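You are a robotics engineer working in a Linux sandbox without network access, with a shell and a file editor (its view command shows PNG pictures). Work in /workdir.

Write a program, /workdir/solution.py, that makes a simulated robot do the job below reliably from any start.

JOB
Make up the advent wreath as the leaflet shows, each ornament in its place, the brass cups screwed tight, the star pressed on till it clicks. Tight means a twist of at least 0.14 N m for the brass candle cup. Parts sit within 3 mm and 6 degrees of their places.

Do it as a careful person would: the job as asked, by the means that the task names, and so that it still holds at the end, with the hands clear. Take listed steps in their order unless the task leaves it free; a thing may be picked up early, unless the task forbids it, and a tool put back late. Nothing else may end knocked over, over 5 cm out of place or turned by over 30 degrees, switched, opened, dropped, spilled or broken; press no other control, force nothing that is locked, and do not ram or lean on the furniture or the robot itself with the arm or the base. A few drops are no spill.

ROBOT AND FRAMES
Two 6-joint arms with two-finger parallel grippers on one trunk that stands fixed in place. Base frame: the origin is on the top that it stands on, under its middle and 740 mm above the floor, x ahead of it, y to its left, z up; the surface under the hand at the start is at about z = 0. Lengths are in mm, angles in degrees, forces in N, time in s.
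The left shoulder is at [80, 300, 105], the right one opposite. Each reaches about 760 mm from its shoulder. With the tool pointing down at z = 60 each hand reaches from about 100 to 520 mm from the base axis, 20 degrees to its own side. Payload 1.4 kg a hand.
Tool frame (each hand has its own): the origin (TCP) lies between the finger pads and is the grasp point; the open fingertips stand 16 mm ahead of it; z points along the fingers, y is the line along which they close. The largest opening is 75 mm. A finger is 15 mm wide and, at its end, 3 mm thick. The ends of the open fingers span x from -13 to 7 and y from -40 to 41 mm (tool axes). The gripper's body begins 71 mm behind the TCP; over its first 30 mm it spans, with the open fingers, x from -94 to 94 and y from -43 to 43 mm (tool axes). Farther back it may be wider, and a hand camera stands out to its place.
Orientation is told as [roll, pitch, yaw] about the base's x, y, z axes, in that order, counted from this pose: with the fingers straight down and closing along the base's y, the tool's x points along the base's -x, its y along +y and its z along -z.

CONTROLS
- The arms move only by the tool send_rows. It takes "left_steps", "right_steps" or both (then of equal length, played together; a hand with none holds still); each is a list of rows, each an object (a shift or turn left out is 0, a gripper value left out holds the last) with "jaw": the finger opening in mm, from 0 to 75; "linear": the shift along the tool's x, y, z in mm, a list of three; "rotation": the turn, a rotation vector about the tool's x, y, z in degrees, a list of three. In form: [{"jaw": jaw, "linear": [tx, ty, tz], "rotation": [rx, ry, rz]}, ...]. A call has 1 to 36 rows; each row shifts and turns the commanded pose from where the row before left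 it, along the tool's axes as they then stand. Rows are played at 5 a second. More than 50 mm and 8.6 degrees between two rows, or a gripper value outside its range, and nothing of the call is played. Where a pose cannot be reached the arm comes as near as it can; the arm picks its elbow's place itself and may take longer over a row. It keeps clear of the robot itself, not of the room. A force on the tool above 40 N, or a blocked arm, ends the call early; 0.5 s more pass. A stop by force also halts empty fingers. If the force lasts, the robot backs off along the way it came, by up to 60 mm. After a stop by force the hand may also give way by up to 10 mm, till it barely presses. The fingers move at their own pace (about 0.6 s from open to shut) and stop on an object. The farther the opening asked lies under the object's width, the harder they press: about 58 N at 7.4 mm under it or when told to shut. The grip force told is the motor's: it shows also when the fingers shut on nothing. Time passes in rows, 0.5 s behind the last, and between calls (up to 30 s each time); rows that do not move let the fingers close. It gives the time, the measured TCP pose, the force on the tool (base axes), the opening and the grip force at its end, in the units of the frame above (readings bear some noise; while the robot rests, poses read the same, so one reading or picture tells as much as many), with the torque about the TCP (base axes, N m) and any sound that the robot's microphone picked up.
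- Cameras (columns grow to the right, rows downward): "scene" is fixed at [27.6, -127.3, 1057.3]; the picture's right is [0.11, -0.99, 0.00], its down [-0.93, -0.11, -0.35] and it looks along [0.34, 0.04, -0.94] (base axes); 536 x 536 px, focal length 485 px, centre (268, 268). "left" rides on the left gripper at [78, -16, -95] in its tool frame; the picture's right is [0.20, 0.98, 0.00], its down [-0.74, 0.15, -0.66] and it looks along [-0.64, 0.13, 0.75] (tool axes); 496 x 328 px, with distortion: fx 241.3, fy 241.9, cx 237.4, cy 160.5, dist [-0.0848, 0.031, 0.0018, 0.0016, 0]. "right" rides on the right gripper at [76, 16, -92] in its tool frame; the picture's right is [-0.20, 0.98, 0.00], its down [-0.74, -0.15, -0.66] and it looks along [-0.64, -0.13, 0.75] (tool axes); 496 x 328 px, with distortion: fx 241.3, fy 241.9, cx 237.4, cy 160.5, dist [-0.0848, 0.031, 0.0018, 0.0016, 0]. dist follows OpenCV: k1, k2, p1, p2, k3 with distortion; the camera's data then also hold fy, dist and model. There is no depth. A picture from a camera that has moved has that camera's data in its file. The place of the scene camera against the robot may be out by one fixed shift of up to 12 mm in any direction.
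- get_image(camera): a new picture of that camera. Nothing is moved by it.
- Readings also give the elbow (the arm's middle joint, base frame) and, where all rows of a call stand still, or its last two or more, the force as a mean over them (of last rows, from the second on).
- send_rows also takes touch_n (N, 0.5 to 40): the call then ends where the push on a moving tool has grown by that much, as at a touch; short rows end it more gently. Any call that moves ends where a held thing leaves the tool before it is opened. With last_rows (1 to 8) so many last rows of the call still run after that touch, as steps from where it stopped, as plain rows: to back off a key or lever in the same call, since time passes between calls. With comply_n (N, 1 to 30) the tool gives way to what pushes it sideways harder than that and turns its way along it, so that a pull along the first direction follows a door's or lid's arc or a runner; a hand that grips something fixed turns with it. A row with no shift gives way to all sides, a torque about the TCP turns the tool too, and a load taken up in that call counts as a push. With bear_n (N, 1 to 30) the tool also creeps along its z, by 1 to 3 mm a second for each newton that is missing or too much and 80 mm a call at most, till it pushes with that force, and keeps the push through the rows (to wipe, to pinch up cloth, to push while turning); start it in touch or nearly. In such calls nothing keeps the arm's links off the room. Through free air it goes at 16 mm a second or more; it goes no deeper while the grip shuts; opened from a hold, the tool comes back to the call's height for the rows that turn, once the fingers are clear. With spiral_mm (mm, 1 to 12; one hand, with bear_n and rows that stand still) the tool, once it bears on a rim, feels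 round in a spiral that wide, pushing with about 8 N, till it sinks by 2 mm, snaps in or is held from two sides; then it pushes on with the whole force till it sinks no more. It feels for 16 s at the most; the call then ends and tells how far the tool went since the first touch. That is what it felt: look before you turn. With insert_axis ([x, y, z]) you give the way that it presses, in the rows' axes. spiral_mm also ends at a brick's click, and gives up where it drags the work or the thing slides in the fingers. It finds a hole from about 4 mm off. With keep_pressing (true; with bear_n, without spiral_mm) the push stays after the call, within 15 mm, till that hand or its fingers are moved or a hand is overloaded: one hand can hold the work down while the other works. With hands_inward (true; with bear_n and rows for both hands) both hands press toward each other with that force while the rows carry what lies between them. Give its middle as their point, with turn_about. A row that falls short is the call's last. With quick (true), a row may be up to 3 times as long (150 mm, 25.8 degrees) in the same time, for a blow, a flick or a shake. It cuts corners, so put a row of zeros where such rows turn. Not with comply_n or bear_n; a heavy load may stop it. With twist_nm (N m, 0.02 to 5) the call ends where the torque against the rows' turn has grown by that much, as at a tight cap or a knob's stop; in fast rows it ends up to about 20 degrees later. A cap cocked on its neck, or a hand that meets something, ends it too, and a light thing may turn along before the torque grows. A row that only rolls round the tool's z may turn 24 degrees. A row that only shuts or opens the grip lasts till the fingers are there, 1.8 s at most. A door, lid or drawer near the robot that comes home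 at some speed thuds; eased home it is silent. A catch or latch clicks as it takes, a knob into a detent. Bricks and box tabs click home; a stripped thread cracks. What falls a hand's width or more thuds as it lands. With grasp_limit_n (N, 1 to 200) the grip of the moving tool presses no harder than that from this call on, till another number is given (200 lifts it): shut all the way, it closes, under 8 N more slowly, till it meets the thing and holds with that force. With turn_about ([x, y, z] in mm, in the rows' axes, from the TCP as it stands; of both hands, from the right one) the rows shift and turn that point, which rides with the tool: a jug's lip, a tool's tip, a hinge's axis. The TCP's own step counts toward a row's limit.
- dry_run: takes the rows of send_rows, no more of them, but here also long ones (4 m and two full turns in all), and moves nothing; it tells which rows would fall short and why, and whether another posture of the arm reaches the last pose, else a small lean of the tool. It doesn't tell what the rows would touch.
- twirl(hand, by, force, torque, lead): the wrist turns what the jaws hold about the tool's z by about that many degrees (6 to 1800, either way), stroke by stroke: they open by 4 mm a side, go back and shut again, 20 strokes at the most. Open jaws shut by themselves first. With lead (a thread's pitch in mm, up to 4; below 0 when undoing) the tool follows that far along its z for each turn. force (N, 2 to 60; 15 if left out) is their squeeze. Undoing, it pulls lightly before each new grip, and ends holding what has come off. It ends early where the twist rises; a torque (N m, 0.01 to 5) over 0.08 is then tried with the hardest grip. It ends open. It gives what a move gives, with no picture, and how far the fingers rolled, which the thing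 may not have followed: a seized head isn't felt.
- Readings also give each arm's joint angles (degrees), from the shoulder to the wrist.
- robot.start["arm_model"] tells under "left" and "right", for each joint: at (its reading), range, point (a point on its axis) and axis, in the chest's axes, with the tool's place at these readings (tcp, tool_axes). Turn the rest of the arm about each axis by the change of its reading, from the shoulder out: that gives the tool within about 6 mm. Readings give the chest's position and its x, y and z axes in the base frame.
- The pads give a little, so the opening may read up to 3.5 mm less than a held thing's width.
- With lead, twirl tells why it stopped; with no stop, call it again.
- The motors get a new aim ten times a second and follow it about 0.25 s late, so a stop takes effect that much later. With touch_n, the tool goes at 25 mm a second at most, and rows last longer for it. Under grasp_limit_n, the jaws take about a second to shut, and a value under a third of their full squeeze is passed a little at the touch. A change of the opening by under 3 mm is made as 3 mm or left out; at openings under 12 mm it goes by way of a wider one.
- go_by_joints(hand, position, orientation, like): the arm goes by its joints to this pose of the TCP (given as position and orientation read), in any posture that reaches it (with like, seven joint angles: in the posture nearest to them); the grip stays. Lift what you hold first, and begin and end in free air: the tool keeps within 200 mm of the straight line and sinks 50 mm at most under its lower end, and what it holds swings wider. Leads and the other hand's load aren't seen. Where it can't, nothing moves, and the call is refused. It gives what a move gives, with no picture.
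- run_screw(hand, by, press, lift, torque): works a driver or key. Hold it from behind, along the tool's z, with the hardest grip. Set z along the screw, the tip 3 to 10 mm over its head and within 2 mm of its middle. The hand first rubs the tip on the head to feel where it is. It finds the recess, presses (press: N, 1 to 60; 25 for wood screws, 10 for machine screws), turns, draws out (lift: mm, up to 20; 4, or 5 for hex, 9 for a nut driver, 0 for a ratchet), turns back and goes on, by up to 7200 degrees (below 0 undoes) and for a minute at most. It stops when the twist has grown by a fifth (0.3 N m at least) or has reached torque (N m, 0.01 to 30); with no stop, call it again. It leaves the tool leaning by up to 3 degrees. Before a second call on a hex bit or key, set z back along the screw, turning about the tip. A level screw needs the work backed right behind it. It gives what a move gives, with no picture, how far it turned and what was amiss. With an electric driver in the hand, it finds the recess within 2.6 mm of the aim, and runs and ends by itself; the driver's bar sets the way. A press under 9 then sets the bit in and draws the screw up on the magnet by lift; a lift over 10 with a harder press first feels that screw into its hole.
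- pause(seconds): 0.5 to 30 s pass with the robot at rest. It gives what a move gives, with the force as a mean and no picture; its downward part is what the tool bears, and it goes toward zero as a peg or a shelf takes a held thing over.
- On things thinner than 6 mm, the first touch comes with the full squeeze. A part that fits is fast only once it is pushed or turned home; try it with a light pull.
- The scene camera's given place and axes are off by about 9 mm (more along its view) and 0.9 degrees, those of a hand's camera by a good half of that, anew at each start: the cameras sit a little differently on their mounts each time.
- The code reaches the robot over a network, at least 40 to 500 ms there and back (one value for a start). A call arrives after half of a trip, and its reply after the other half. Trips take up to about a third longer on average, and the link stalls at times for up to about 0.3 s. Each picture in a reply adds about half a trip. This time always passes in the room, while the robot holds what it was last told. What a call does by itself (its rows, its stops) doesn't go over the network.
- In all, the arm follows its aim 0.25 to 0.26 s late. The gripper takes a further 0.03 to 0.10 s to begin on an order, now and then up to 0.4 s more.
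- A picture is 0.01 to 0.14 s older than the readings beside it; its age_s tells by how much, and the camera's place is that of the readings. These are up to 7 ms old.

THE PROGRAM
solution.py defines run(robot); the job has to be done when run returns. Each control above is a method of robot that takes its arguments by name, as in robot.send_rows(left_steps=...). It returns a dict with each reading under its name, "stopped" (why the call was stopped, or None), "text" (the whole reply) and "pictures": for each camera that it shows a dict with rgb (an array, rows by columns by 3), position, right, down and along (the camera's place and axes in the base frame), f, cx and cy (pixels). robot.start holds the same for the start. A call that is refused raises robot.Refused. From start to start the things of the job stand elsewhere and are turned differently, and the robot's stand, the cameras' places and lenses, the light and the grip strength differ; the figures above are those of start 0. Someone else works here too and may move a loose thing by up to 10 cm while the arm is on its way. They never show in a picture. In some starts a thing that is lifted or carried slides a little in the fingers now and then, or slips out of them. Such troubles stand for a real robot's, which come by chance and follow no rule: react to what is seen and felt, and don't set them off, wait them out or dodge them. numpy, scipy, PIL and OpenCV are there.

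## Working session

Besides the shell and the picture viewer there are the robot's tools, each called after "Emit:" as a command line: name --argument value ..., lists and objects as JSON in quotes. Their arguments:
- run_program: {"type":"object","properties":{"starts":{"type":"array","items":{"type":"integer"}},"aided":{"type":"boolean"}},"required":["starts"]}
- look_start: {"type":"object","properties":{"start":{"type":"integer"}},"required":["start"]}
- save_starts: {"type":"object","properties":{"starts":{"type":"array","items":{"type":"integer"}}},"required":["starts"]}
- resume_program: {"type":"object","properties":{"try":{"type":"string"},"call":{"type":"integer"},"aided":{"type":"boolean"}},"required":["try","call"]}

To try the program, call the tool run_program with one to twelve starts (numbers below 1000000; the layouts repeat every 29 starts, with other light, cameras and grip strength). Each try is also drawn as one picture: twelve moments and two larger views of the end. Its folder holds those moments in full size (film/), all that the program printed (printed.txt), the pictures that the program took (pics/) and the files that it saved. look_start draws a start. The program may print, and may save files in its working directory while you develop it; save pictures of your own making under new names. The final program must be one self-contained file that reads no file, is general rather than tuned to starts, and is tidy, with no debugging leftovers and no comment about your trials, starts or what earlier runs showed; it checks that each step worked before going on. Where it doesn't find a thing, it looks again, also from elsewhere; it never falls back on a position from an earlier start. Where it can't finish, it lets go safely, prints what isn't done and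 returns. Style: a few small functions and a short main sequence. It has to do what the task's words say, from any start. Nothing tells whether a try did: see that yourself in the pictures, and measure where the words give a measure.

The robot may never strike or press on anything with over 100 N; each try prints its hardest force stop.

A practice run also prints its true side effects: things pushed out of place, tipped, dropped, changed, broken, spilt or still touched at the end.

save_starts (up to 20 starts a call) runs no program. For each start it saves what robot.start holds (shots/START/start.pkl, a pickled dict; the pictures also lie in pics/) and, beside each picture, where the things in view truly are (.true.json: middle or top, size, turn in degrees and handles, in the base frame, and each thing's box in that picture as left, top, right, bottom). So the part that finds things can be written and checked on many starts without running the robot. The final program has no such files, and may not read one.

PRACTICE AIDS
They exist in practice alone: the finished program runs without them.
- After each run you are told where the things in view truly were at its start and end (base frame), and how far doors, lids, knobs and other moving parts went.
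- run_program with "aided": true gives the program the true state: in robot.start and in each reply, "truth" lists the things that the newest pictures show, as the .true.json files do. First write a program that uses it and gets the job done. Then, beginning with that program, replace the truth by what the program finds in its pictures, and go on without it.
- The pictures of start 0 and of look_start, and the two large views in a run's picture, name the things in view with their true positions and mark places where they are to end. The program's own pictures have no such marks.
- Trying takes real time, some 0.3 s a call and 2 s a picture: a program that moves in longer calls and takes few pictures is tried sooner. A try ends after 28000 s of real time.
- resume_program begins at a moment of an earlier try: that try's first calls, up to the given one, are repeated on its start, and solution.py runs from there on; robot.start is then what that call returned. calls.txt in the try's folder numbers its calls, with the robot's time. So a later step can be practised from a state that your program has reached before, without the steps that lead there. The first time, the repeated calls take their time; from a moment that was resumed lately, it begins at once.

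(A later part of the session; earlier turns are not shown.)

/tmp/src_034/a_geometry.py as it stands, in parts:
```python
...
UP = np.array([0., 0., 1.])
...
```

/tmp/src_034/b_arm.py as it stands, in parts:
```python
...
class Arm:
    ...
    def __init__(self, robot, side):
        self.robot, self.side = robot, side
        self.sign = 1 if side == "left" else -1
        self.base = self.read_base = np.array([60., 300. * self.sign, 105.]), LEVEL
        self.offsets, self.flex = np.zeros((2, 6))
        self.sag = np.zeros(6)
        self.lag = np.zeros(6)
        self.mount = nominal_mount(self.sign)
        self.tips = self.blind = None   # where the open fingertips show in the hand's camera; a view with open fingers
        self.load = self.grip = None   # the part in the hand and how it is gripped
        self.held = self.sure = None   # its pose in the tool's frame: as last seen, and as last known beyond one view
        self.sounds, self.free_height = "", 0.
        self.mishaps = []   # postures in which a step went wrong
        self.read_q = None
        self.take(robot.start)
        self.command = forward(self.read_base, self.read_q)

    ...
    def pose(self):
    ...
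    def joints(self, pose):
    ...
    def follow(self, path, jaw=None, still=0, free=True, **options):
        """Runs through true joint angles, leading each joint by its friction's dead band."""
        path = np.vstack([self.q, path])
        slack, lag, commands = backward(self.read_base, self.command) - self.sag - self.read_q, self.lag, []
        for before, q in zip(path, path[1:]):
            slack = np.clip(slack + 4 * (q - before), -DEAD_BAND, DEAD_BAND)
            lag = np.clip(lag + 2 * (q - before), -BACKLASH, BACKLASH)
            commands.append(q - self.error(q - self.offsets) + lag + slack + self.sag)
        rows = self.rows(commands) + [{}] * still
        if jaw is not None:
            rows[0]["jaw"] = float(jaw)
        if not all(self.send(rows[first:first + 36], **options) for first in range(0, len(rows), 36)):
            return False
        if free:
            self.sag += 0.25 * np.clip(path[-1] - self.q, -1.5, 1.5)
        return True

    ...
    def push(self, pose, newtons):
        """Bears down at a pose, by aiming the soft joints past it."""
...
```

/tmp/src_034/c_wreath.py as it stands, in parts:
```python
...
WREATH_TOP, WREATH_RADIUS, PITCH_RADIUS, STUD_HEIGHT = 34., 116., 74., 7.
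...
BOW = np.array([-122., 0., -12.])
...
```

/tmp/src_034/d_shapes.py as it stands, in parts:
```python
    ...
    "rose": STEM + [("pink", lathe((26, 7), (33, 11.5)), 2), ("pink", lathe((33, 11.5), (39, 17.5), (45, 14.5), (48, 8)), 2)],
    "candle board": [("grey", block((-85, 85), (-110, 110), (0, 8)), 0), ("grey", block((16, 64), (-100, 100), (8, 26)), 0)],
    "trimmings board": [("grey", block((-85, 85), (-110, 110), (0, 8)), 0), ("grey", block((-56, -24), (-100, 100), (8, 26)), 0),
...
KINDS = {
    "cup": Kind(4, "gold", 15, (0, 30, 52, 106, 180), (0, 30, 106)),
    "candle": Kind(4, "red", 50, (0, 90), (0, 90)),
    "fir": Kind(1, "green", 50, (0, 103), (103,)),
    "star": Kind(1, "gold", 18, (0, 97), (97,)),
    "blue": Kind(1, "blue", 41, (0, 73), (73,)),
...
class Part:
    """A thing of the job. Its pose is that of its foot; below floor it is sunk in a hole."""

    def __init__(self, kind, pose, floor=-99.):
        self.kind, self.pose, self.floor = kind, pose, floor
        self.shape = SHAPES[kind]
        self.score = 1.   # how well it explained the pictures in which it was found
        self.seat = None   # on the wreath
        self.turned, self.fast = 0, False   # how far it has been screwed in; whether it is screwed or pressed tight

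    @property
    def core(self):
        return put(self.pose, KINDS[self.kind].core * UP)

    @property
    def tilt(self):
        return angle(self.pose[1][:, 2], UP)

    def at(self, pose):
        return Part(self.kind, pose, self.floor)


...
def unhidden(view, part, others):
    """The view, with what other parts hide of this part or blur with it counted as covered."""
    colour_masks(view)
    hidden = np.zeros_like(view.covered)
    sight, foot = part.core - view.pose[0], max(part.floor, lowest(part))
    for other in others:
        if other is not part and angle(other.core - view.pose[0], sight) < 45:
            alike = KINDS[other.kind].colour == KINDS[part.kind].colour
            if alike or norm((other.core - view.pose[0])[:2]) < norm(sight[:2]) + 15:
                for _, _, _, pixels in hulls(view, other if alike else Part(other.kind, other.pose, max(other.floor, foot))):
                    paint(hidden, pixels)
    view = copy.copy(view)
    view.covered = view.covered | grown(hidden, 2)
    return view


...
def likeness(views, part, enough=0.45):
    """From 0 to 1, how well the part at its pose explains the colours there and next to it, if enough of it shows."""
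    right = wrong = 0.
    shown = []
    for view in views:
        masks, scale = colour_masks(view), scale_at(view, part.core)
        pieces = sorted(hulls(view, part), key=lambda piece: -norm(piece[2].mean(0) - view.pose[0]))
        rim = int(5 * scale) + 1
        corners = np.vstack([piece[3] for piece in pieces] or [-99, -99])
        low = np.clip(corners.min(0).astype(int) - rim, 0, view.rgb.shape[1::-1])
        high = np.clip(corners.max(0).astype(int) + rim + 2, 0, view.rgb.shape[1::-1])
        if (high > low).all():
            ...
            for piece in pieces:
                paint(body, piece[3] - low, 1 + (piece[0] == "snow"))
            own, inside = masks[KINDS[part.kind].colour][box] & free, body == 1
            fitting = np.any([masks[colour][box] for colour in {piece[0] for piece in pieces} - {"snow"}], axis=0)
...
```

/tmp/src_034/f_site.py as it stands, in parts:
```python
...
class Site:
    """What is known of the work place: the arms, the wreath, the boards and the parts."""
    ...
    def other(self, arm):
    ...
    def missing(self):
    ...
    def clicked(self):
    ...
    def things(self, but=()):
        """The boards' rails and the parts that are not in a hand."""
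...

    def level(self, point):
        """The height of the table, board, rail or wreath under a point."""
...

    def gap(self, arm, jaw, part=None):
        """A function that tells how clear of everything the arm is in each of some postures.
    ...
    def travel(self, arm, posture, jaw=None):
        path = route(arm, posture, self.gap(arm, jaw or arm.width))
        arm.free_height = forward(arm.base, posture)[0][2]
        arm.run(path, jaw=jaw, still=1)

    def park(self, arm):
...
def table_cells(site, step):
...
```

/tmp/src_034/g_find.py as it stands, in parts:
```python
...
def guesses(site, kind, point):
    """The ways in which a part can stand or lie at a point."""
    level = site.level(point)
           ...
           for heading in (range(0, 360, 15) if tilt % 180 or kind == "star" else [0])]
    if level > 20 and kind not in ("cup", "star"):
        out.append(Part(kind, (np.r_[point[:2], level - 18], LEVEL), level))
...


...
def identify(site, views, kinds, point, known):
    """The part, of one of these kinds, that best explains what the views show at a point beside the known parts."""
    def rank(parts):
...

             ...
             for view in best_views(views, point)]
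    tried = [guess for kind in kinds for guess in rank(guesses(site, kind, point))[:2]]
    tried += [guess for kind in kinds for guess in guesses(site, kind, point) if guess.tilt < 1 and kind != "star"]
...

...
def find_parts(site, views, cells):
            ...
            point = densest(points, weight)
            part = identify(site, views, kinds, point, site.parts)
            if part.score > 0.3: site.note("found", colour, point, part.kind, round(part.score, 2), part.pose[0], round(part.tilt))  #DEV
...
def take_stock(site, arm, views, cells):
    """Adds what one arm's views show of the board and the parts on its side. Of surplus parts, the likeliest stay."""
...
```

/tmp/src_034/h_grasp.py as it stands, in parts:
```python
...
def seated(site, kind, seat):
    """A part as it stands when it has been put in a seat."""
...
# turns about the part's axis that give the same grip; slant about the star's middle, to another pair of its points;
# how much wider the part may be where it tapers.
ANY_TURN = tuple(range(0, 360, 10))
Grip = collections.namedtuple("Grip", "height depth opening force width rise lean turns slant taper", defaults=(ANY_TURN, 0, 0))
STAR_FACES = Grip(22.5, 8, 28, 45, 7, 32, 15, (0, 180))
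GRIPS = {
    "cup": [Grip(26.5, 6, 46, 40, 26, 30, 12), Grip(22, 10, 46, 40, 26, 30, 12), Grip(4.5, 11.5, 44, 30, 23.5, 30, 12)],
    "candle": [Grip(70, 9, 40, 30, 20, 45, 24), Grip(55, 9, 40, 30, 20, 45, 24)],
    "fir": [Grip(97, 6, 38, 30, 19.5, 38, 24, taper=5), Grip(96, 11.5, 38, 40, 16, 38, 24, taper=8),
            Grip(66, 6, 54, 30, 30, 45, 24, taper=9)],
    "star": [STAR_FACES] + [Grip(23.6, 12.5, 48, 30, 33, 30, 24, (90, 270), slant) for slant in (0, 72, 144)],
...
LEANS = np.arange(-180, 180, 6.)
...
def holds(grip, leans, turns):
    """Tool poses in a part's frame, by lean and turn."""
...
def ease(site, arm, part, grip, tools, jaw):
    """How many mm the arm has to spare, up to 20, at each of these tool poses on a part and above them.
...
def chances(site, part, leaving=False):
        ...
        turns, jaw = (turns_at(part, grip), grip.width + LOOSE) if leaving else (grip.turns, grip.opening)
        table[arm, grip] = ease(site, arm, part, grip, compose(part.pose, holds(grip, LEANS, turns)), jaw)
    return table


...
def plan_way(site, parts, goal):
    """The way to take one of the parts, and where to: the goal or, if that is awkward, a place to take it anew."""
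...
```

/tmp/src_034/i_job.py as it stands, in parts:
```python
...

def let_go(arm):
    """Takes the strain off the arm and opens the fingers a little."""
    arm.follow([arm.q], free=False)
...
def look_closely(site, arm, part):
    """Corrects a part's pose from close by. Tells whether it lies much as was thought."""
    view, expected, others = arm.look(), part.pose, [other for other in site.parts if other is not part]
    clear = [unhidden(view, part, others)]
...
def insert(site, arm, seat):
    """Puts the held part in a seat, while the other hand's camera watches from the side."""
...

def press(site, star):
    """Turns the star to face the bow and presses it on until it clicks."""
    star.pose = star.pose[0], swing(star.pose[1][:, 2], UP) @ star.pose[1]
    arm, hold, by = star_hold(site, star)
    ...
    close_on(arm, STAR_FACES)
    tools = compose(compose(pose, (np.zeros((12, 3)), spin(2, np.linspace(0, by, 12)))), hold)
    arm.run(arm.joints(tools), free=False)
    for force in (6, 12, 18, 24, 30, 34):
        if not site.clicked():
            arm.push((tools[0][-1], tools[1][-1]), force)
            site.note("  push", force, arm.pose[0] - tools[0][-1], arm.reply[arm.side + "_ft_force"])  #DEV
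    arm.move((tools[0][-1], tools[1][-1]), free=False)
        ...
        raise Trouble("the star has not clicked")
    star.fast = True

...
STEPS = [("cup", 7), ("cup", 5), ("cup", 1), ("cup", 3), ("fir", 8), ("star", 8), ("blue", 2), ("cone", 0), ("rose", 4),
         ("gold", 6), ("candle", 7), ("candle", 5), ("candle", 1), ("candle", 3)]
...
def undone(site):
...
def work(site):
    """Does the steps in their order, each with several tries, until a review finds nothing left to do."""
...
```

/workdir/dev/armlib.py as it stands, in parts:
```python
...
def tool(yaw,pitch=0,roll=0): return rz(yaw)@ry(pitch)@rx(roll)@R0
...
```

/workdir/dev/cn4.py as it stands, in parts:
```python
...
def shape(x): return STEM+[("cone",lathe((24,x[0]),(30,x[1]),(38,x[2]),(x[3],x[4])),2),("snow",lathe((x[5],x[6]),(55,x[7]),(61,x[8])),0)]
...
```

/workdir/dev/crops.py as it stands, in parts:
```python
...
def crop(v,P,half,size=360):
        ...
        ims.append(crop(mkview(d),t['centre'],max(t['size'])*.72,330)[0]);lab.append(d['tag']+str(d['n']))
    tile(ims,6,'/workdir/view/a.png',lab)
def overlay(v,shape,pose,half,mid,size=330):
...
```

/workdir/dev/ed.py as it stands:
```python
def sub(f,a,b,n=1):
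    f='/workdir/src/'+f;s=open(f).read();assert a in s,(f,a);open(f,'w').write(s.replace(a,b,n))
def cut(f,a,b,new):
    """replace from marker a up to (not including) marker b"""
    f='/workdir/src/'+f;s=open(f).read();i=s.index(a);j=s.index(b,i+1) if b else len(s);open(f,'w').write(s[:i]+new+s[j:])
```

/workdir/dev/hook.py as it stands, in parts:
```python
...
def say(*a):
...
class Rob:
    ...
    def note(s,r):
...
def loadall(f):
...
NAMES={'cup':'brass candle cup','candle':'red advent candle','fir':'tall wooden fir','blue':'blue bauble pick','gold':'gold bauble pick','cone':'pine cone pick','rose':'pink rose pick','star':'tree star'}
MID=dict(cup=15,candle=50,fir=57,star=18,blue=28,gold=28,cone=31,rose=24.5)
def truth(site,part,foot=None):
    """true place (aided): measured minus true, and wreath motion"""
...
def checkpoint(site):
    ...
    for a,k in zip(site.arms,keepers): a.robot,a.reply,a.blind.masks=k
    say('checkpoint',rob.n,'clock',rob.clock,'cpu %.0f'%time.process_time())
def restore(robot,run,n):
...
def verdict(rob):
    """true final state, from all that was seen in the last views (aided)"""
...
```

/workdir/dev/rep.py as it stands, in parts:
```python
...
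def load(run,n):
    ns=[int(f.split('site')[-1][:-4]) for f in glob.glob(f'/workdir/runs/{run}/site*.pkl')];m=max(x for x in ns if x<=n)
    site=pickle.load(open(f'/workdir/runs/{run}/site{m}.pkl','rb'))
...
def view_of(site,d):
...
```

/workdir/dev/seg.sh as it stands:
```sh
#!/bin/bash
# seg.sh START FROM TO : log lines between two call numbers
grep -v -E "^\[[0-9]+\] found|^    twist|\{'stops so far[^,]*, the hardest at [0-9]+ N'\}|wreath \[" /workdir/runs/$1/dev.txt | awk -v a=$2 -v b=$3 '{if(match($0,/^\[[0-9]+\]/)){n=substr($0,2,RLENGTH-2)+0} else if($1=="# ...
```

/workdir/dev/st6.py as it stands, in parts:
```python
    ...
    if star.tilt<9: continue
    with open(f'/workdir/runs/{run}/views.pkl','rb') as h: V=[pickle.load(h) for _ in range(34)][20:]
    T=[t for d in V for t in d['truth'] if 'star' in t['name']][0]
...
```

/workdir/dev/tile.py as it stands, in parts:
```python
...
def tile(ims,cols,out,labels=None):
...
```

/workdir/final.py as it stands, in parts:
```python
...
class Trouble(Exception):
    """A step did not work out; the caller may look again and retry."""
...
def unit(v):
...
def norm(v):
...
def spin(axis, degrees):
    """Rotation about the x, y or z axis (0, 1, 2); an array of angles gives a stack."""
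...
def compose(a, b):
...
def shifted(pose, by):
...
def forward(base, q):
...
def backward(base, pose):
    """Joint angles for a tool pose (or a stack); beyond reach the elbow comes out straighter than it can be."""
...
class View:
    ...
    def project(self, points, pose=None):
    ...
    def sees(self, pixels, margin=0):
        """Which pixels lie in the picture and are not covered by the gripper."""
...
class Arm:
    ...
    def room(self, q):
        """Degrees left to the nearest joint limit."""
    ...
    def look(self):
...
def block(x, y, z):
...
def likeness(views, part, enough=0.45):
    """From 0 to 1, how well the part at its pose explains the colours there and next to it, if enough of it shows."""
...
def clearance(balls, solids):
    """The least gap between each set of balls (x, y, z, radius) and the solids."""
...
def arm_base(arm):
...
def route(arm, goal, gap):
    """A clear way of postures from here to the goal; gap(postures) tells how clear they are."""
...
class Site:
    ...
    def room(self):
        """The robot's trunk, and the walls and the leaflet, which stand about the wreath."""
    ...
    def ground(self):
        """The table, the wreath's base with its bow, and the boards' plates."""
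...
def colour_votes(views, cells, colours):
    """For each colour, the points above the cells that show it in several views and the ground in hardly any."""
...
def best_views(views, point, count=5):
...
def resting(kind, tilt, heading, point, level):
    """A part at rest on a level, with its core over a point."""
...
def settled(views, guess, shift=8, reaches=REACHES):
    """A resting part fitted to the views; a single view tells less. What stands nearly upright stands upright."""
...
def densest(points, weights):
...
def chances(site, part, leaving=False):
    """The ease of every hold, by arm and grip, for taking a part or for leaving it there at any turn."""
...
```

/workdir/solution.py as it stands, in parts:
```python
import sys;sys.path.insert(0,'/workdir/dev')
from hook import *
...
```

```bash
cd /workdir; python - <<'E'
import sys;sys.path.insert(0,'/workdir/dev')
from ed import *
f='b_arm.py'
sub(f,"        self.sag = np.zeros(6)\n","")
sub(f,'''        """Runs through true joint angles, leading each joint by its friction's dead band."""''','''        """Runs through true joint angles, leading each joint by its friction's dead band.

        In free air, what it misses the end by corrects the pose that the robot is thought to aim at.
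        """''')
sub(f,"backward(self.read_base, self.command) - self.sag - self.read_q","backward(self.read_base, self.command) - self.read_q")
sub(f,"+ lag + slack + self.sag)","+ lag + slack)")
sub(f,"""            self.sag += 0.25 * np.clip(path[-1] - self.q, -1.5, 1.5)
""","""            aim = backward(self.read_base, self.command) - 0.27 * np.clip(path[-1] - self.q, -2, 2)
            self.command = forward(self.read_base, aim)
""")
f='f_site.py'
sub(f,"""        path = route(arm, posture, self.gap(arm, jaw or arm.width))
        arm.free_height = forward(arm.base, posture)[0][2]
        arm.run(path, jaw=jaw, still=1)
""","""        path, end = route(arm, posture, self.gap(arm, jaw or arm.width)), forward(arm.base, posture)[0]
        arm.free_height = end[2]
        arm.run(path, jaw=jaw, still=1)
        if norm(arm.pose[0] - end) > 4.5: self.note("  arrived", arm.side, arm.pose[0] - end)  #DEV
        for _ in range(4):
            if norm(arm.pose[0] - end) > 4.5:
                arm.run([posture], still=1)
""")
f='i_job.py'
cut(f,"def press(site, star):","    star.pose = star.pose[0], swing",'''def click_on(site, arm, tool):
    """Bears down on the held star, harder and harder, until it has clicked."""
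    for force in (6, 12, 18, 24, 30, 34):
        if not site.clicked() and arm.pose[0][2] > tool[0][2] - 7:
            arm.push(tool, force)
            site.note("  push", force, arm.pose[0] - tool[0], arm.reply[arm.side + "_ft_force"])  #DEV
    if not site.clicked():
        raise Trouble("the star has not clicked")


def press(site, star):
    """Presses the star on until it clicks, and turns it to face the bow."""
''')
cut(f,"    tools = compose(compose(pose, (np.zeros((12, 3))","    let_go(arm)\n    star.pose = star.pose[0], spin(2, by)",'''    click_on(site, arm, compose(pose, hold))
    tools = compose(compose(pose, (np.tile(-2 * UP, (12, 1)), spin(2, np.linspace(0, by, 12)))), hold)
    arm.run(arm.joints(tools), free=False)
    site.note("  turned", arm.pose[0] - tools[0][-1], arm.reply[arm.side + "_ft_force"], arm.reply[arm.side + "_ft_torque"], site.truth(star))  #DEV
    arm.push((tools[0][-1], tools[1][-1]), 12)
''')
sub(f,"""    if not site.clicked():
        raise Trouble("the star has not clicked")
    star.fast = True""","    star.fast = True")
E
sed -n '/^def click_on/,/star.fast = True/p' src/i_job.py
cat > dev/mk2.py <<'E'
"""stub that resumes and does only the next N steps: mk2.py RUN CALL N"""
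import sys
open('/workdir/solution.py','w').write(f"""import sys;sys.path.insert(0,'/workdir/dev')
from hook import *
import i_job,traceback
def run(robot):
    site=restore(robot,'{sys.argv[1]}',{sys.argv[2]});rob=site.arms[0].robot
    done=len(i_job.STEPS)-len(i_job.undone(site));del i_job.STEPS[done+{sys.argv[3]}:]
    try: i_job.work(site)
    except Exception: say(traceback.format_exc())
    verdict(rob)
""")
E
python dev/mk2.py 034_start72 474 1
```

```text
def click_on(site, arm, tool):
    """Bears down on the held star, harder and harder, until it has clicked."""
    for force in (6, 12, 18, 24, 30, 34):
        if not site.clicked() and arm.pose[0][2] > tool[0][2] - 7:
            arm.push(tool, force)
            site.note("  push", force, arm.pose[0] - tool[0], arm.reply[arm.side + "_ft_force"])  #DEV
    if not site.clicked():
        raise Trouble("the star has not clicked")


def press(site, star):
    """Presses the star on until it clicks, and turns it to face the bow."""
    star.pose = star.pose[0], swing(star.pose[1][:, 2], UP) @ star.pose[1]
    arm, hold, by = star_hold(site, star)
    site.clear(site.other(arm))
    site.travel(arm, arm.joints(shifted(compose(star.pose, hold), STAR_FACES.rise * UP)), STAR_FACES.opening)
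    view = arm.look()
    confirm(site, [view], star, (1.2, 1.2, 0.7))
    pose = compose(view.fix, (star.pose[0], spin(2, bearing(star.pose[1][:, 0]))))
    by += wrap(star_askew(site, star) - by, 180)
    arm.move(shifted(compose(pose, hold), 8 * UP))
    arm.run(arm.run_up(compose(pose, hold)))
    close_on(arm, STAR_FACES)
    click_on(site, arm, compose(pose, hold))
    tools = compose(compose(pose, (np.tile(-2 * UP, (12, 1)), spin(2, np.linspace(0, by, 12)))), hold)
    arm.run(arm.joints(tools), free=False)
    site.note("  turned", arm.pose[0] - tools[0][-1], arm.reply[arm.side + "_ft_force"], arm.reply[arm.side + "_ft_torque"], site.truth(star))  #DEV
    arm.push((tools[0][-1], tools[1][-1]), 12)
    let_go(arm)
    star.pose = star.pose[0], spin(2, by) @ star.pose[1]
    rise(arm, STAR_FACES.rise)
    confirm(site, [arm.look()], star, (1.2, 1.2, 0.7))
    site.note("  askew", star_askew(site, star))  #DEV
    star.fast = True
```

Emit:
resume_program --try "034_start72" --call 474 --aided true

```text
start 72: the program ran to its end; ended at 1290 s after 71 calls; force stops 0; side effects: none; picture: runs/035_start72/film.png
truly, at the start (base frame, mm): wreath base middle [327.0, 108.0, 21.0], turned -90.0 degrees; red advent candle middle [406.0, 441.0, 58.0], turned -88.0 degrees; red advent candle middle [407.0, 391.0, 58.0], turned -88.0 degrees; red advent candle middle [409.0, 342.0, 58.0], turned -88.0 degrees; red advent candle middle [410.0, 292.0, 58.0], turned -88.0 degrees; pink rose pick middle [485.0, -302.0, 24.0], turned -127.0 degrees; gold bauble pick middle [489.0, -222.0, 28.0], turned 135.0 degrees; pine cone pick middle [381.0, -322.0, 39.0], turned -120.0 degrees; blue bauble pick middle [316.0, -196.0, 36.0], turned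 -90.0 degrees; tall wooden fir middle [467.0, -77.0, 57.0], turned 178.0 degrees; brass candle cup middle [294.0, 484.0, 19.0], turned 154.0 degrees; brass candle cup middle [202.0, 337.0, 15.0], turned -117.0 degrees; brass candle cup middle [228.0, 461.0, 15.0], turned -174.0 degrees; brass candle cup middle [507.0, 434.0, 15.0], turned 177.0 degrees; tree star middle [481.0, -151.0, 6.0], turned -149.0 degrees; trimmings board middle [356.0, -221.0, 13.0], turned -90.0 degrees
truly, at the end (base frame, mm): wreath base middle [327.0, 109.0, 21.0], turned -90.0 degrees; red advent candle middle [406.0, 441.0, 58.0], turned -88.0 degrees; red advent candle middle [407.0, 391.0, 58.0], turned -88.0 degrees; red advent candle middle [409.0, 342.0, 58.0], turned -88.0 degrees; red advent candle middle [410.0, 292.0, 58.0], turned -88.0 degrees; pink rose pick middle [485.0, -302.0, 24.0], turned -127.0 degrees; gold bauble pick middle [489.0, -222.0, 28.0], turned 135.0 degrees; pine cone pick middle [381.0, -322.0, 39.0], turned -120.0 degrees; blue bauble pick middle [316.0, -196.0, 36.0], turned -90.0 degrees; tall wooden fir middle [336.0, 109.0, 73.0], turned 109.0 degrees; brass candle cup middle [284.0, 161.0, 49.0], turned 63.0 degrees; brass candle cup middle [284.0, 56.0, 49.0], turned 135.0 degrees; brass candle cup middle [388.0, 56.0, 49.0], turned 150.0 degrees; brass candle cup middle [388.0, 161.0, 49.0], turned 88.0 degrees; tree star middle [336.0, 109.0, 140.0], turned -90.0 degrees; trimmings board middle [356.0, -221.0, 13.0], turned -90.0 degrees
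```

```bash
cd /workdir; W=200 dev/seg.sh 035_start72 474 560
```

```text
[475] take star right [ 505.72 -158.98 10.57] 101 grip 3 spare 11 lean 108
[476] arrived right [0.39 5.34 2.57]
[479] seen [-0.81 -1.07 1.54] 98 1.0 1.0 | err [ 2. -1. 3.] tilt 97 foot -3.0 yaw -149.0
[481] at [0.17 0.68 0.7 ] [2.0, 2.1, 3.6]
[484] held [ 0.66 0.27 -1.37] 2.7 True 1.0 32.5 | err [ 2. -1. 3.] tilt 96 foot 23.0 yaw -151.0
[485] put down star [167.96 -12.87 8.3 ] 97
[486] held [-0.17 -0.1 0.33] 0.8 True 1.0 32.5 | err [-0. -3. 1.] tilt 96 foot 25.0 yaw -179.0
[491] take star left [167.96 -12.87 8.3 ] 97 grip 1 spare 8 lean -60
[493] seen [1.92 2.61 2.64] 97 0.97 1.0 | err [1. 1. 3.] tilt 97 foot -3.0 yaw -180.0
[495] at [-0.22 1.06 1.4 ] [0.7, 2.9, 5.8]
[498] held [-0.5 -0.11 0.13] 0.3 True 0.93 32.9 | err [-0. 0. 2.] tilt 97 foot 28.0 yaw -179.0
[500] insert star 8 left [ -3. 5. 115. 55. 60. -97.] watched True
[502] obs [-0.45 -2.52 25.57] tilt 0.9 held [-2.05 0.18 3.21] fix [0.8 0.87 0.14] [0.63 0.5 0.04] [69, 220] like 0.93 | err [-1. -1. 1.] tilt 1 foot 148.0 yaw 0.0
[506] obs [ 0.3 -0.07 10.58] tilt 0.8 held [-0.35 -0.03 0.69] fix [-0.53 -1. -0.09] [0.49 0.39 0.08] [82, 219] like 0.99 | err [-0. -0. -0.] tilt 0 foot 134.0 yaw 0.0
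[506] dip
[509] obs [ 0.07 -0.63 1.92] tilt 0.6 held [-0.37 -0.1 0.42] fix [-0.69 -0.69 -0.61] [0.4 0.27 0.09] [96, 219] like 0.97 | err [-1. -1. 0.] tilt 0 foot 125.0 yaw 0.0
[513] obs [ 0.04 -0.92 -0.04] tilt 0.6 held [ 0.04 -0.08 -0.12] fix [-0.76 -0.11 -1.22] [0.34 0.19 0.02] [100, 218] like 0.96 | err [ 0. -2. 0.] tilt 0 foot 123.0 yaw 0.0
[518] stands star 8 [-0.5 -0.76 0.72] tilt 1.8 fix 0.6 like 0.93 | err [-1. -1. 1.] tilt 0 foot 123.0 yaw 0.0
[519] press left 12.943704599442187 -90.66706129652039 29.999999999999996
[521] stands star 8 [-0.82 0.18 0.22] tilt 2.3 fix 0.9 like 0.95 | err [-0. -1. 1.] tilt 0 foot 123.0 yaw 0.0
 # 525 left f [-0.5, -0.9, 4.9] w 7.1 {'heard': 'snap'}
[525] push 6 [-0.93 0.33 -3.68] [-0.5, -0.9, 4.9]
[526] turned [0.38 1.16 0.09] [-2.3, -1.0, -0.2] [0.07, 0.01, 0.08] | err [ 1. 0. -0.] tilt 0 foot 123.0 yaw -90.0
[531] stands star 8 [-0.24 1.31 -0.05] tilt 2.3 fix 0.3 like 0.96 | err [-0. -0. 1.] tilt 0 foot 122.0 yaw -90.0
[531] askew -2.3923129070513482
checkpoint 531 clock 1254.2 cpu 11
[545] stands fir 8 [-0.9 0.28 -1.05] tilt 0.4 fix 0.1 like 0.89 | err [-1. -1. -1.] tilt 0 foot 17.0 yaw 109.0
[545] stands star 8 [-0.84 0.26 -1.32] tilt 0.3 fix 0.2 like 0.97 | err [-1. -1. 0.] tilt 0 foot 122.0 yaw -90.0
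[545] askew -0.9639066909219878
VERDICT ['candle1 off 133 z 8.0 tilt 0 yaw 2.0', 'candle3 off 182 z 8.0 tilt 0 yaw 2.0', 'candle5 off 267 z 8.0 tilt 0 yaw 2.0', 'candle7 off 236 z 8.0 tilt 0 yaw 2.0', 'blue2 off 380 z 8.0 tilt 0 yaw
```

```bash
cd /workdir/dev; export OMP_NUM_THREADS=1; cat tile.py | head -20; grep -n "def crop" -A8 crops.py; grep -n "def mkview" -A8 *.py | head -14; python - <<'E'
from rep import *
run='034_start24';site=load(run,470)
V=[d for d in loadall(f'/workdir/runs/{run}/views.pkl') if 476<d['n']<545]
ims=[]
for d in V:
    v=view_of(site,d);p=put(site.wreath,np.array([-112.,-50,-10]))
    if v.sees(v.project(p),50) and norm(v.pose[0]-p)<400:
        im,M=crop(v,p,110,400);im=im.copy()
        for r,z,c in ((100,0,(255,255,0)),(118,-8,(255,0,255)),(118,-34,(0,255,255))):
            for q in v.project(put(site.wreath,spin(2,np.arange(0,360,5.))@[r,0,z])): cv2.circle(im,tuple(np.round(M@[q[0],q[1],1]).astype(int)),1,c,-1)
        for q in v.project(put(site.wreath,block((-138,-108),(-32,32),(-34,4)))): cv2.circle(im,tuple(np.round(M@[q[0],q[1],1]).astype(int)),2,(0,255,0),-1)
        ims.append(im)
print(len(ims));tile(ims[:8],4,'/workdir/view/a.png',['']*8)
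E
```

```text
import cv2,sys,numpy as np,os
def tile(ims,cols,out,labels=None):
    h=max(i.shape[0] for i in ims);w=max(i.shape[1] for i in ims)
    rows=(len(ims)+cols-1)//cols
    o=np.zeros((rows*h,cols*w,3),np.uint8)
    for k,i in enumerate(ims):
        i=i.copy()
        if labels: cv2.putText(i,str(labels[k]),(3,14),0,.5,(0,255,255),1)
        o[k//cols*h:k//cols*h+i.shape[0],k%cols*w:k%cols*w+i.shape[1]]=i
    cv2.imwrite(out,o)
if __name__=='__main__':
    out,cols,s=sys.argv[1],int(sys.argv[2]),float(sys.argv[3])
    fs=sys.argv[4:]
    tile([cv2.resize(cv2.imread(f),None,fx=s,fy=s,interpolation=cv2.INTER_CUBIC if s>=1 else cv2.INTER_AREA) for f in fs],cols,out,[os.path.basename(f)[:-4] for f in fs])
7:def crop(v,P,half,size=360):
8-    uv=v.project(np.array(P,float));r=half*241/norm(np.array(P)-v.pose[0]);s=size/(2*r)
9-    M=np.array([[-s,0,size/2+s*uv[0]],[0,-s,size/2+s*uv[1]]])
10-    return cv2.warpAffine(v.rgb[:,:,::-1],M,(size,size),flags=cv2.INTER_CUBIC),M
11-if __name__=='__main__':
12-    ims=[];lab=[]
13-    for d in loadall(sys.argv[1]):
14-        ts=[t for t in d['truth'] if d['tag'] in t['name']]
15-        if not ts: continue
crops.py:5:def mkview(d):
crops.py-6-    v=View(dict(rgb=d['rgb'],f=d['focal'][0],fy=d['focal'][1],cx=d['middle'][0]+.5,cy=d['middle'][1]+.5,dist=d['dist']),d['pose']);v.d=d;v.width=d['width'];v.covered=hand_mask(v,d['mount'],d['width']);return v
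crops.py-7-def crop(v,P,half,size=360):
crops.py-8-    uv=v.project(np.array(P,float));r=half*241/norm(np.array(P)-v.pose[0]);s=size/(2*r)
crops.py-9-    M=np.array([[-s,0,size/2+s*uv[0]],[0,-s,size/2+s*uv[1]]])
crops.py-10-    return cv2.warpAffine(v.rgb[:,:,::-1],M,(size,size),flags=cv2.INTER_CUBIC),M
crops.py-11-if __name__=='__main__':
crops.py-12-    ims=[];lab=[]
crops.py-13-    for d in loadall(sys.argv[1]):
4
```

View /workdir/view/a.png

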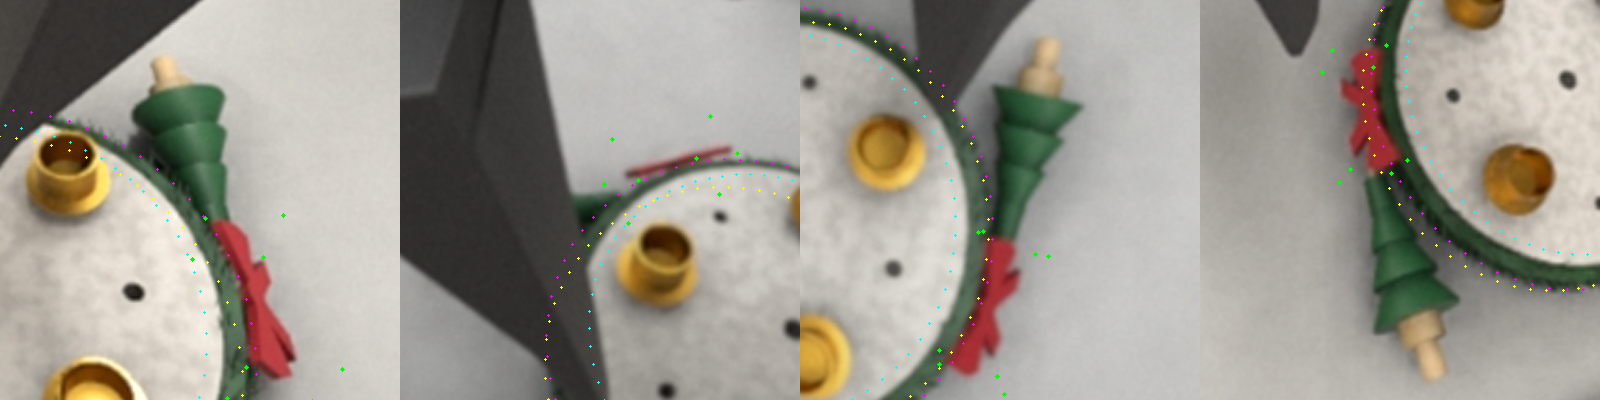

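```bash
cd /workdir; grep -n "unhidden(" src/*.py | sed -E 's/ +/ /g' | cut -c1-170; grep -n "site.parts\|self.parts" src/*.py | wc -l; cat dev/sv1.py
```

```text
src/d_shapes.py:153:def unhidden(view, part, others):
src/g_find.py:121: views = [unhidden(view, Part(kinds[0], (point - KINDS[kinds[0]].core * UP, LEVEL)), known)
src/g_find.py:172: part.pose = settled([unhidden(view, part, site.parts) for view in best_views(views, part.core)], part).pose
src/h_grasp.py:35: fixed = [[mark_misses(site, view, found, reach)] + [edge_misses(unhidden(view, cup, site.parts), cup, reach)
src/h_grasp.py:37: loose = [[edge_misses(unhidden(view, part, site.parts), part, reach) for part in parts] for view in views]
src/h_grasp.py:57: shows_well.last = likeness([unhidden(view, part, site.parts) for view in views], part, 0.2) #DEV
src/h_grasp.py:58: return likeness([unhidden(view, part, site.parts) for view in views], part, 0.2) > 0.5
src/h_grasp.py:71: views, down = [unhidden(view, part, site.parts) for view in views], unit(-tool[1][2] * [1, 0, 1])
src/i_job.py:36: clear = [unhidden(view, part, others)]
src/i_job.py:433: part.pose = fit_part([unhidden(view, part, site.parts) for view in views], part, in_its_seat(site, part)).pose
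29
"""sv1.py RUN word half n1 n2 ... : crops with colour masks"""
from rep import *
ns=[int(a) for a in sys.argv[5:]];ims=[];ms=[]
for d in loadall(f'/workdir/runs/{sys.argv[1]}/views.pkl'):
    if d['n'] in ns:
        ts=[t for t in d['truth'] if sys.argv[2] in t['name']]
        if ts: t=min(ts,key=lambda t:norm(np.array(t['centre'])[:2]-d['tool'][0][:2]));print(d['n'],t)
        v=mkview(d);ims.append(crop(v,t['centre'],float(sys.argv[4]),330)[0]);m=colour_masks(v)
        v.rgb=np.dstack([m[sys.argv[3]]*255,m['plain']*120,v.covered*200]).astype(np.uint8);ms.append(crop(v,t['centre'],float(sys.argv[4]),330)[0])
tile(ims+ms,len(ims),'/workdir/view/a.png',[str(n) for n in ns]*2)
```

```bash
cd /workdir; python - <<'E'
import sys;sys.path.insert(0,'/workdir/dev')
from ed import *
f='d_shapes.py'
sub(f,'''    "candle board": [("grey"''','''    "garland": [("green", block((-8, 8), (-23, 23), (-WREATH_TOP, -3)), 0)],
    "bow": [("red", block((-8, 8), (-38, 38), (-20, 14)), 0)],
    "candle board": [("grey"''')
sub(f,'''    @property
    def core(self):
        return put(self.pose, KINDS[self.kind].core * UP)
''','''    @property
    def colour(self):
        return KINDS[self.kind].colour if self.kind in KINDS else self.shape[0][0]

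    @property
    def core(self):
        return put(self.pose, KINDS[self.kind].core * UP) if self.kind in KINDS else self.pose[0]
''')
sub(f,"with what other parts hide of this part","with what other things hide of this part")
sub(f,"alike = KINDS[other.kind].colour == KINDS[part.kind].colour","alike = other.colour == part.colour")
sub(f,"masks[KINDS[part.kind].colour][box]","masks[part.colour][box]")
f='f_site.py'
sub(f,'''    def level(self, point):''','''    def scenery(self, but=None):
        """The parts, and the garland and the bow round the wreath's base."""
        garland = [Part("garland", compose(self.wreath, (R[:, 0] * 110, R))) for R in spin(2, np.arange(0, 360, 22.5))]
        return [part for part in self.parts if part is not but] + garland + [Part("bow", compose(self.wreath, (BOW, LEVEL)))]

    def level(self, point):''')
f='g_find.py'
sub(f,"identify(site, views, kinds, point, site.parts)","identify(site, views, kinds, point, site.scenery())")
sub(f,"unhidden(view, part, site.parts)","unhidden(view, part, site.scenery())")
sub(f,"at a point beside the known parts.","at a point beside the known things.")
f='h_grasp.py'
sub(f,"unhidden(view, cup, site.parts)","unhidden(view, cup, site.parts)")
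sub(f,"unhidden(view, part, site.parts)","unhidden(view, part, site.scenery())",9)
sub(f,'''# how much wider the part may be where it tapers.''','''# how much wider the part may be where it tapers; the leans at which the fingers' backs stay off the part.''')
sub(f,'''Grip = collections.namedtuple("Grip", "height depth opening force width rise lean turns slant taper", defaults=(ANY_TURN, 0, 0))''','''Grip = collections.namedtuple("Grip", "height depth opening force width rise lean turns slant taper leans",
                              defaults=(ANY_TURN, 0, 0, (-180, 180)))''')
sub(f,"Grip(66, 6, 54, 30, 30, 45, 24, taper=9)],","Grip(66, 6, 54, 30, 30, 45, 24, taper=9), Grip(12, 9, 38, 40, 11, 38, 24, taper=11, leans=(-126, -66))],")
sub(f,"""        table[arm, grip] = ease(site, arm, part, grip, compose(part.pose, holds(grip, LEANS, turns)), jaw)
""","""        table[arm, grip] = ease(site, arm, part, grip, compose(part.pose, holds(grip, LEANS, turns)), jaw)
        table[arm, grip][(LEANS < grip.leans[0]) | (LEANS > grip.leans[1])] = -99
""")
f='i_job.py'
sub(f,"arm.look(), part.pose, [other for other in site.parts if other is not part]","arm.look(), part.pose, site.scenery(but=part)")
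sub(f,"unhidden(view, part, site.parts)","unhidden(view, part, site.scenery())")
E
cd dev; export OMP_NUM_THREADS=1; cat > sv2.py <<'E'
"""sv2.py RUN checkpoint from to [plan kind seat]: replays a survey's views"""
from rep import *
import time
run,c,a,b=sys.argv[1],*map(int,sys.argv[2:5]);site=load(run,c);site.parts=[p for p in site.parts if p.seat is not None]
V=[d for d in loadall(f'/workdir/runs/{run}/views.pkl') if a<=d['n']<=b];T={}
for d in V:
    for t in d['truth']: T[t['name'],tuple(np.round(np.array(t['centre'])/8))]=t
Site.note=lambda s,*a:None
cells=table_cells(site,35);t0=time.process_time()
for inner in (120,-60):
  for arm in site.arms:
    if site.missing(): take_stock(site,arm,[view_of(site,d) for d in V if d['side']==arm.side],cells[((cells-site.middle)[:,1]*arm.sign>inner)&(cells[:,0]>110*(inner>0))])
for p in site.parts:
    if p.seat is None:
        m=p.pose[0]+p.pose[1][:,2]*hook.MID[p.kind];t=min([t for t in T.values() if t['name']==hook.NAMES[p.kind]],key=lambda t:norm(t['centre']+site.w0[2]-m))
        e=m-t['centre']-site.w0[2]
        if norm(e)>5 or len(sys.argv)>5 and p.kind==sys.argv[5]: print(p.kind,round(p.score,2),e.round(),round(p.tilt),t.get('tilt'))
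print('missing',site.missing(),'cpu %.0f'%(time.process_time()-t0))
if len(sys.argv)>5:
    site.unseen=False;k=sys.argv[5];goal=seated(site,k,int(sys.argv[6]))
    for arm in site.arms: arm.load=None
    try:
        way,place=plan_way(site,[p for p in site.parts if p.kind==k and p.seat is None],goal);print(way.arm.side,GRIPS[k].index(way.grip),round(way.spare),place.pose[0],round(place.tilt))
    except Trouble as e: print(e)
E
for r in "490 542" "560 626" "640 691" "710 761"; do python sv2.py 034_start24 470 $r fir 8; done
```

```text
missing ['fir'] cpu 26
fir 0.9 [-2.  1.  4.] 104 103
missing [] cpu 30
left 3 20 [120.15 -33.18  30.18] 103
fir 0.71 [ 3. 21. -2.] 108 103
missing [] cpu 13
left 3 20 [120.15 -33.18  30.18] 103
fir 0.6 [ 3. 22.  0.] 104 103
missing [] cpu 20
left 3 20 [120.15 -33.18  30.18] 103Traceback (most recent call last):
  File "/workdir/dev/sv2.py", line 23, in <module>
    way,place=plan_way(site,[p for p in site.parts if p.kind==k and p.seat is None],goal);print(way.arm.side,GRIPS[k].index(way.grip),round(way.spare),place.pose[0],round(place.tilt))
              ~~~~~~~~^^^^^^^^^^^^^^^^^^^^^^^^^^^^^^^^^^^^^^^^^^^^^^^^^^^^^^^^^^^^^^^^^^^
  File "/workdir/src/h_grasp.py", line 249, in plan_way
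    direct = max((best_way(part, here, there) for part, here in zip(parts, heres)), key=lambda way: way.worth)
ValueError: max() iterable argument is empty
```

```bash
cd /workdir/dev; export OMP_NUM_THREADS=1; cat > /tmp/t1.py <<'E'
import sys;sys.path.insert(0,'/workdir/dev')
from rep import *
run='034_start24';site=load(run,470);site.parts=[p for p in site.parts if p.seat is not None]
A=loadall(f'/workdir/runs/{run}/views.pkl')
c=np.array([243,-36,17.])+site.w0[2];print(c)
for a,b in ((490,542),(640,691),(710,761)):
  for arm in site.arms:
    V=[view_of(site,d) for d in A if a<=d['n']<=b and d['side']==arm.side]
    cells=c+np.array([[-90,-90,0],[90,90,0]]);grid,votes=colour_votes(V,cells,['green']);w=votes['green']
    out=(norm((grid-site.wreath[0])[...,:2])<WREATH_RADIUS+12)&(grid[...,2]<40)|(norm(grid-put(site.wreath,BOW))<32)
    pts,w=grid[(w>0)&~out],w[(w>0)&~out]
    if not len(pts): print(a,arm.side,'no votes',len(best_views(V,c)));continue
    p=densest(pts,w);part=identify(site,V,['fir'],p,site.scenery())
    vs=[unhidden(v,part,site.scenery()) for v in best_views(V,p)]
    true=settled(vs,resting('fir',103,0,c+[0,-7,0],0),3)
    print(a,arm.side,len(vs),'point',(p-c).round(),'score %.2f'%part.score,(put(part.pose,57*UP)-c).round(),round(part.tilt),'| true %.2f'%likeness(vs,true),(put(true.pose,57*UP)-c).round(),round(true.tilt),true.pose[1][:,2].round(1))
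E
sed -i "s/resting('fir',103,0,/resting('fir',103,180,/" /tmp/t1.py; python /tmp/t1.py
```

```text
[244.83 -35.38  17.  ]
490 left 2 point [ 1. 11. -8.] score 0.29 [ 5. 14. 40.] 0 | true 0.54 [-2.  1.  0.] 106 [-0.   1.  -0.3]
490 right 2 point [-3. 30. -6.] score 0.03 [-4. 21.  3.] 90 | true 0.58 [-1.  1. -1.] 104 [-0.   1.  -0.2]
640 left 4 point [  1. -11.   1.] score 0.86 [-1.  1. -1.] 105 | true 0.88 [-1.  1. -1.] 104 [-0.   1.  -0.2]
640 right 3 point [ 3. -7.  7.] score 0.91 [-2.  2. -0.] 105 | true 0.94 [-2.  1. -1.] 103 [-0.   1.  -0.2]
710 left 2 point [ -0. -12.   2.] score 0.88 [-0.  0. -2.] 111 | true 0.88 [-1.  2.  0.] 103 [-0.   1.  -0.2]
710 right 4 point [  1. -10.   8.] score 0.92 [-1. -0. -2.] 111 | true 0.92 [-1.  1. -1.] 104 [-0.   1.  -0.2]
```

```bash
cd /workdir; python - <<'E'
import sys;sys.path.insert(0,'/workdir/dev')
from ed import *
f='g_find.py'
sub(f,'''    """The ways in which a part can stand or lie at a point."""''','''    """The ways in which a part can stand or lie at a point. A long one may lie farther along."""''')
sub(f,'''    if level > 20 and kind not in ("cup", "star"):''','''    out += [part.at(shifted(part.pose, along * unit(part.pose[1][:, 2] * [1, 1, 0])))
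            for part in out if kind in ("fir", "candle") and part.tilt > 60 for along in (-24, -12, 12, 24)]
    if level > 20 and kind not in ("cup", "star"):''')
sub(f,"rank(guesses(site, kind, point))[:2]]","rank(guesses(site, kind, point))[:3]]")
E
cd dev; export OMP_NUM_THREADS=1; python /tmp/t1.py; for r in "490 542" "640 691" "710 761" "780 834" "860 916"; do python sv2.py 034_start24 470 $r fir 8 2>&1 | tail -3; done
```

```text
[244.83 -35.38  17.  ]
490 left 2 point [ 1. 11. -8.] score 0.55 [-2.  1.  0.] 107 | true 0.54 [-2.  1.  0.] 106 [-0.   1.  -0.3]
490 right 2 point [-3. 30. -6.] score 0.55 [-1.  1. -0.] 104 | true 0.58 [-1.  1. -1.] 104 [-0.   1.  -0.2]
640 left 4 point [  1. -11.   1.] score 0.86 [-1.  1. -1.] 105 | true 0.88 [-1.  1. -1.] 104 [-0.   1.  -0.2]
640 right 3 point [ 3. -7.  7.] score 0.91 [-2.  2. -0.] 105 | true 0.94 [-2.  1. -1.] 103 [-0.   1.  -0.2]
710 left 2 point [ -0. -12.   2.] score 0.88 [-0.  0. -2.] 111 | true 0.88 [-1.  2.  0.] 103 [-0.   1.  -0.2]
710 right 4 point [  1. -10.   8.] score 0.92 [-1. -0. -2.] 111 | true 0.92 [-1.  1. -1.] 104 [-0.   1.  -0.2]
fir 0.54 [-2.  1.  4.] 108 103
missing [] cpu 21
left 3 20 [120.15 -33.18  30.18] 103
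fir 0.86 [-1.  1.  3.] 104 103
missing [] cpu 19
left 3 20 [120.15 -33.18  30.18] 103
fir 0.88 [-1.  2.  4.] 103 103
missing [] cpu 29
left 3 20 [120.15 -33.18  30.18] 103
fir 0.85 [-1.  2.  4.] 101 103
missing [] cpu 24
left 3 20 [120.15 -33.18  30.18] 103
fir 0.82 [-2. -1. -1.] 90 103
missing [] cpu 30
left 3 19 [120.15 -33.18  30.18] 103
```

```bash
cd /workdir/dev; export OMP_NUM_THREADS=1; cat > mc1.py <<'E'
"""mc1.py RUN n : how often a part at rest somewhere cannot be taken"""
from rep import *
import time
run,N=sys.argv[1],int(sys.argv[2]);rng=np.random.default_rng(int(run.split('start')[1]))
ns=sorted(int(f.split('site')[-1][:-4]) for f in glob.glob(f'/workdir/runs/{run}/site*.pkl'))
Site.note=lambda s,*a:None;out=[]
for step in (1,4,5,7,8,11):
    site=load(run,ns[step]);kind,seat=STEPS[step];site.unseen=False
    own=[p for p in site.parts if p.kind==kind and p.seat is None][0];site.parts.remove(own);goal=seated(site,kind,seat)
    res=[]
    while len(res)<N:
        share=rng.choice([0,rng.uniform(0,1),1],p=[.4,.45,.15]);pt=own.core*(1-share)+goal.core*share+rng.normal(0,45,3)
        tilt=rng.choice([t for t in KINDS[kind].tilts if t>60 or kind=='cup' and t==0]);lv=site.level(pt)
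        p=resting(kind,tilt,rng.uniform(0,360),pt,lv);corners=put(p.pose,np.vstack([q for _,q,_ in p.shape]))
        S=np.array(site.room()+site.ground()+site.things()+[s for a in site.arms for s in arm_base(a)])
        if clearance(np.c_[corners,0*corners[:,0]],S)<-0.6 or lv==26 or lv==34 and norm((corners-site.wreath[0])[:,:2]).max()>125: continue
        site.parts.append(p);ch=chances(site,p);sp=max(v.max() for v in ch.values());site.parts.remove(p)
        res.append((sp,lv,tilt));out.append((run,ns[step],kind,p.pose,sp,lv,tilt))
    res=np.array(res);print(run,kind,'fail',[(int(lv),int(((res[:,0]<1)&(res[:,1]==lv)).sum()),int((res[:,1]==lv).sum())) for lv in (0,8,34)],flush=True)
pickle.dump(out,open(f'/tmp/mc_{run}.pkl','wb'))
E
(timeout 500 python mc1.py 034_start70 30 &  timeout 500 python mc1.py 034_start21 30; wait)
```

```text
034_start21 cup fail [(0, 0, 21), (8, 0, 3), (34, 0, 6)]
034_start70 cup fail [(0, 0, 21), (8, 0, 3), (34, 0, 6)]
034_start70 fir fail [(0, 0, 4), (8, 1, 18), (34, 0, 8)]
034_start21 fir fail [(0, 1, 16), (8, 0, 7), (34, 0, 7)]
034_start70 star fail [(0, 0, 19), (8, 0, 4), (34, 0, 7)]
034_start21 star fail [(0, 1, 20), (8, 0, 1), (34, 1, 9)]
034_start70 cone fail [(0, 0, 13), (8, 5, 13), (34, 1, 4)]
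034_start21 cone fail [(0, 1, 20), (8, 3, 9), (34, 0, 1)]
034_start70 rose fail [(0, 4, 24), (8, 3, 5), (34, 1, 1)]
034_start21 rose fail [(0, 2, 13), (8, 3, 12), (34, 2, 5)]
034_start70 candle fail [(0, 1, 7), (8, 6, 20), (34, 2, 3)]
034_start21 candle fail [(0, 0, 4), (8, 9, 16), (34, 9, 10)]
```

```bash
cd /workdir; for d in runs/0[123]*; do [ -f $d/dev.txt ] && grep -H -E "TROUBLE.*left the tool" $d/dev.txt | sed -E "s/runs.//; s/.dev.txt//; s/TROUBLE//; s/the (left|right) arm did not arrive: stopped in//; s/\((left|right) hand.*//"; done | cut -c1-70 | tr '\n' ';'; echo; echo; grep -H "SLIP" runs/03[0-4]*/dev.txt | sed -E 's/runs.//; s/.dev.txt//' | cut -c1-60 | tr '\n' ';' | cut -c1-1200; echo; echo; grep -H "is not where it was" runs/03[0-4]*/dev.txt | sed -E "s/runs.//; s/.dev.txt//; s/TROUBLE//; s/ the .*//" | tr '\n' ';'
```

```text
032_start24:[275]  [('cup', 1)]  row 4 ;032_start5:[510]  [('fir', 8)]  row 4 ;033_start5:[363]  [('cup', 3)]  row 4 ;034_start15:[82]  [('cup', 7)]  row 4 ;034_start19:[350]  [('cup', 3)]  row 4 ;034_start24:[475]  [('fir', 8)]  row 9 ;034_start26:[365]  [('cup', 1)]  row 4 ;

030_start0:[569]   SLIP (-8, 0) 0.82 0.91;030_start0:[674]   SLIP (28, 0) 0.14 0.22;030_start14:[867]   SLIP (-8, 0) 0.66 0.75;030_start22:[695]   SLIP (-8, 0) 0.74 0.83;030_start22:[797]   SLIP (-8, -45) 0.59 0.96;030_start22:[889]   SLIP (-8, -45) 0.62 0.96;030_start23:[606]   SLIP (-8, 0) 0.76 0.89;030_start25:[989]   SLIP (-8, 0) 0.71 0.82;030_start8:[819]   SLIP (-8, 0) 0.81 0.95;030_start8:[827]   SLIP (-8, 0) 0.64 0.93;032_start3:[640]   SLIP (-8, 0) 0.69 0.77;032_start3:[654]   SLIP (-8, 0) 0.75 0.81;033_start10:[705]   SLIP (-8, 0) 0.61 0.78;033_start10:[709]   SLIP (-8, 0) 0.78 0.84;033_start10:[800]   SLIP (-8, 0) 0.4 0.57;033_start20:[604]   SLIP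 (-8, 0) 0.65 0.74;033_start24:[546]   SLIP (28, 0) 0.53 0.72;033_start24:[553]   SLIP (28, 0) 0.71 0.88;033_start5:[652]   SLIP (-8, 0) 0.72 0.79;


030_start1:[278]  [('cup', 1)];030_start14:[637]  [('cone', 0)];030_start17:[864]  [('star', 8)];030_start23:[235]  [('cup', 1)];030_start25:[76]  [('cup', 7)];032_start17:[76]  [('cup', 7)];032_start2:[76]  [('cup', 7)];032_start4:[520]  [('star', 8)];032_start4:[637]  [('star', 8)];033_start19:[178]  [('cup', 5)];033_start24:[187]  [('cup', 5)];034_start15:[553]  [('star', 8)];034_start24:[545]  [('fir', 8)];034_start26:[517]  [('cup', 3)];034_start28:[76]  [('cup', 7)];034_start58:[265]  [('cup', 1)];034_start69:[449]  [('star', 8)];034_start81:[352]  [('cup', 3)];
```

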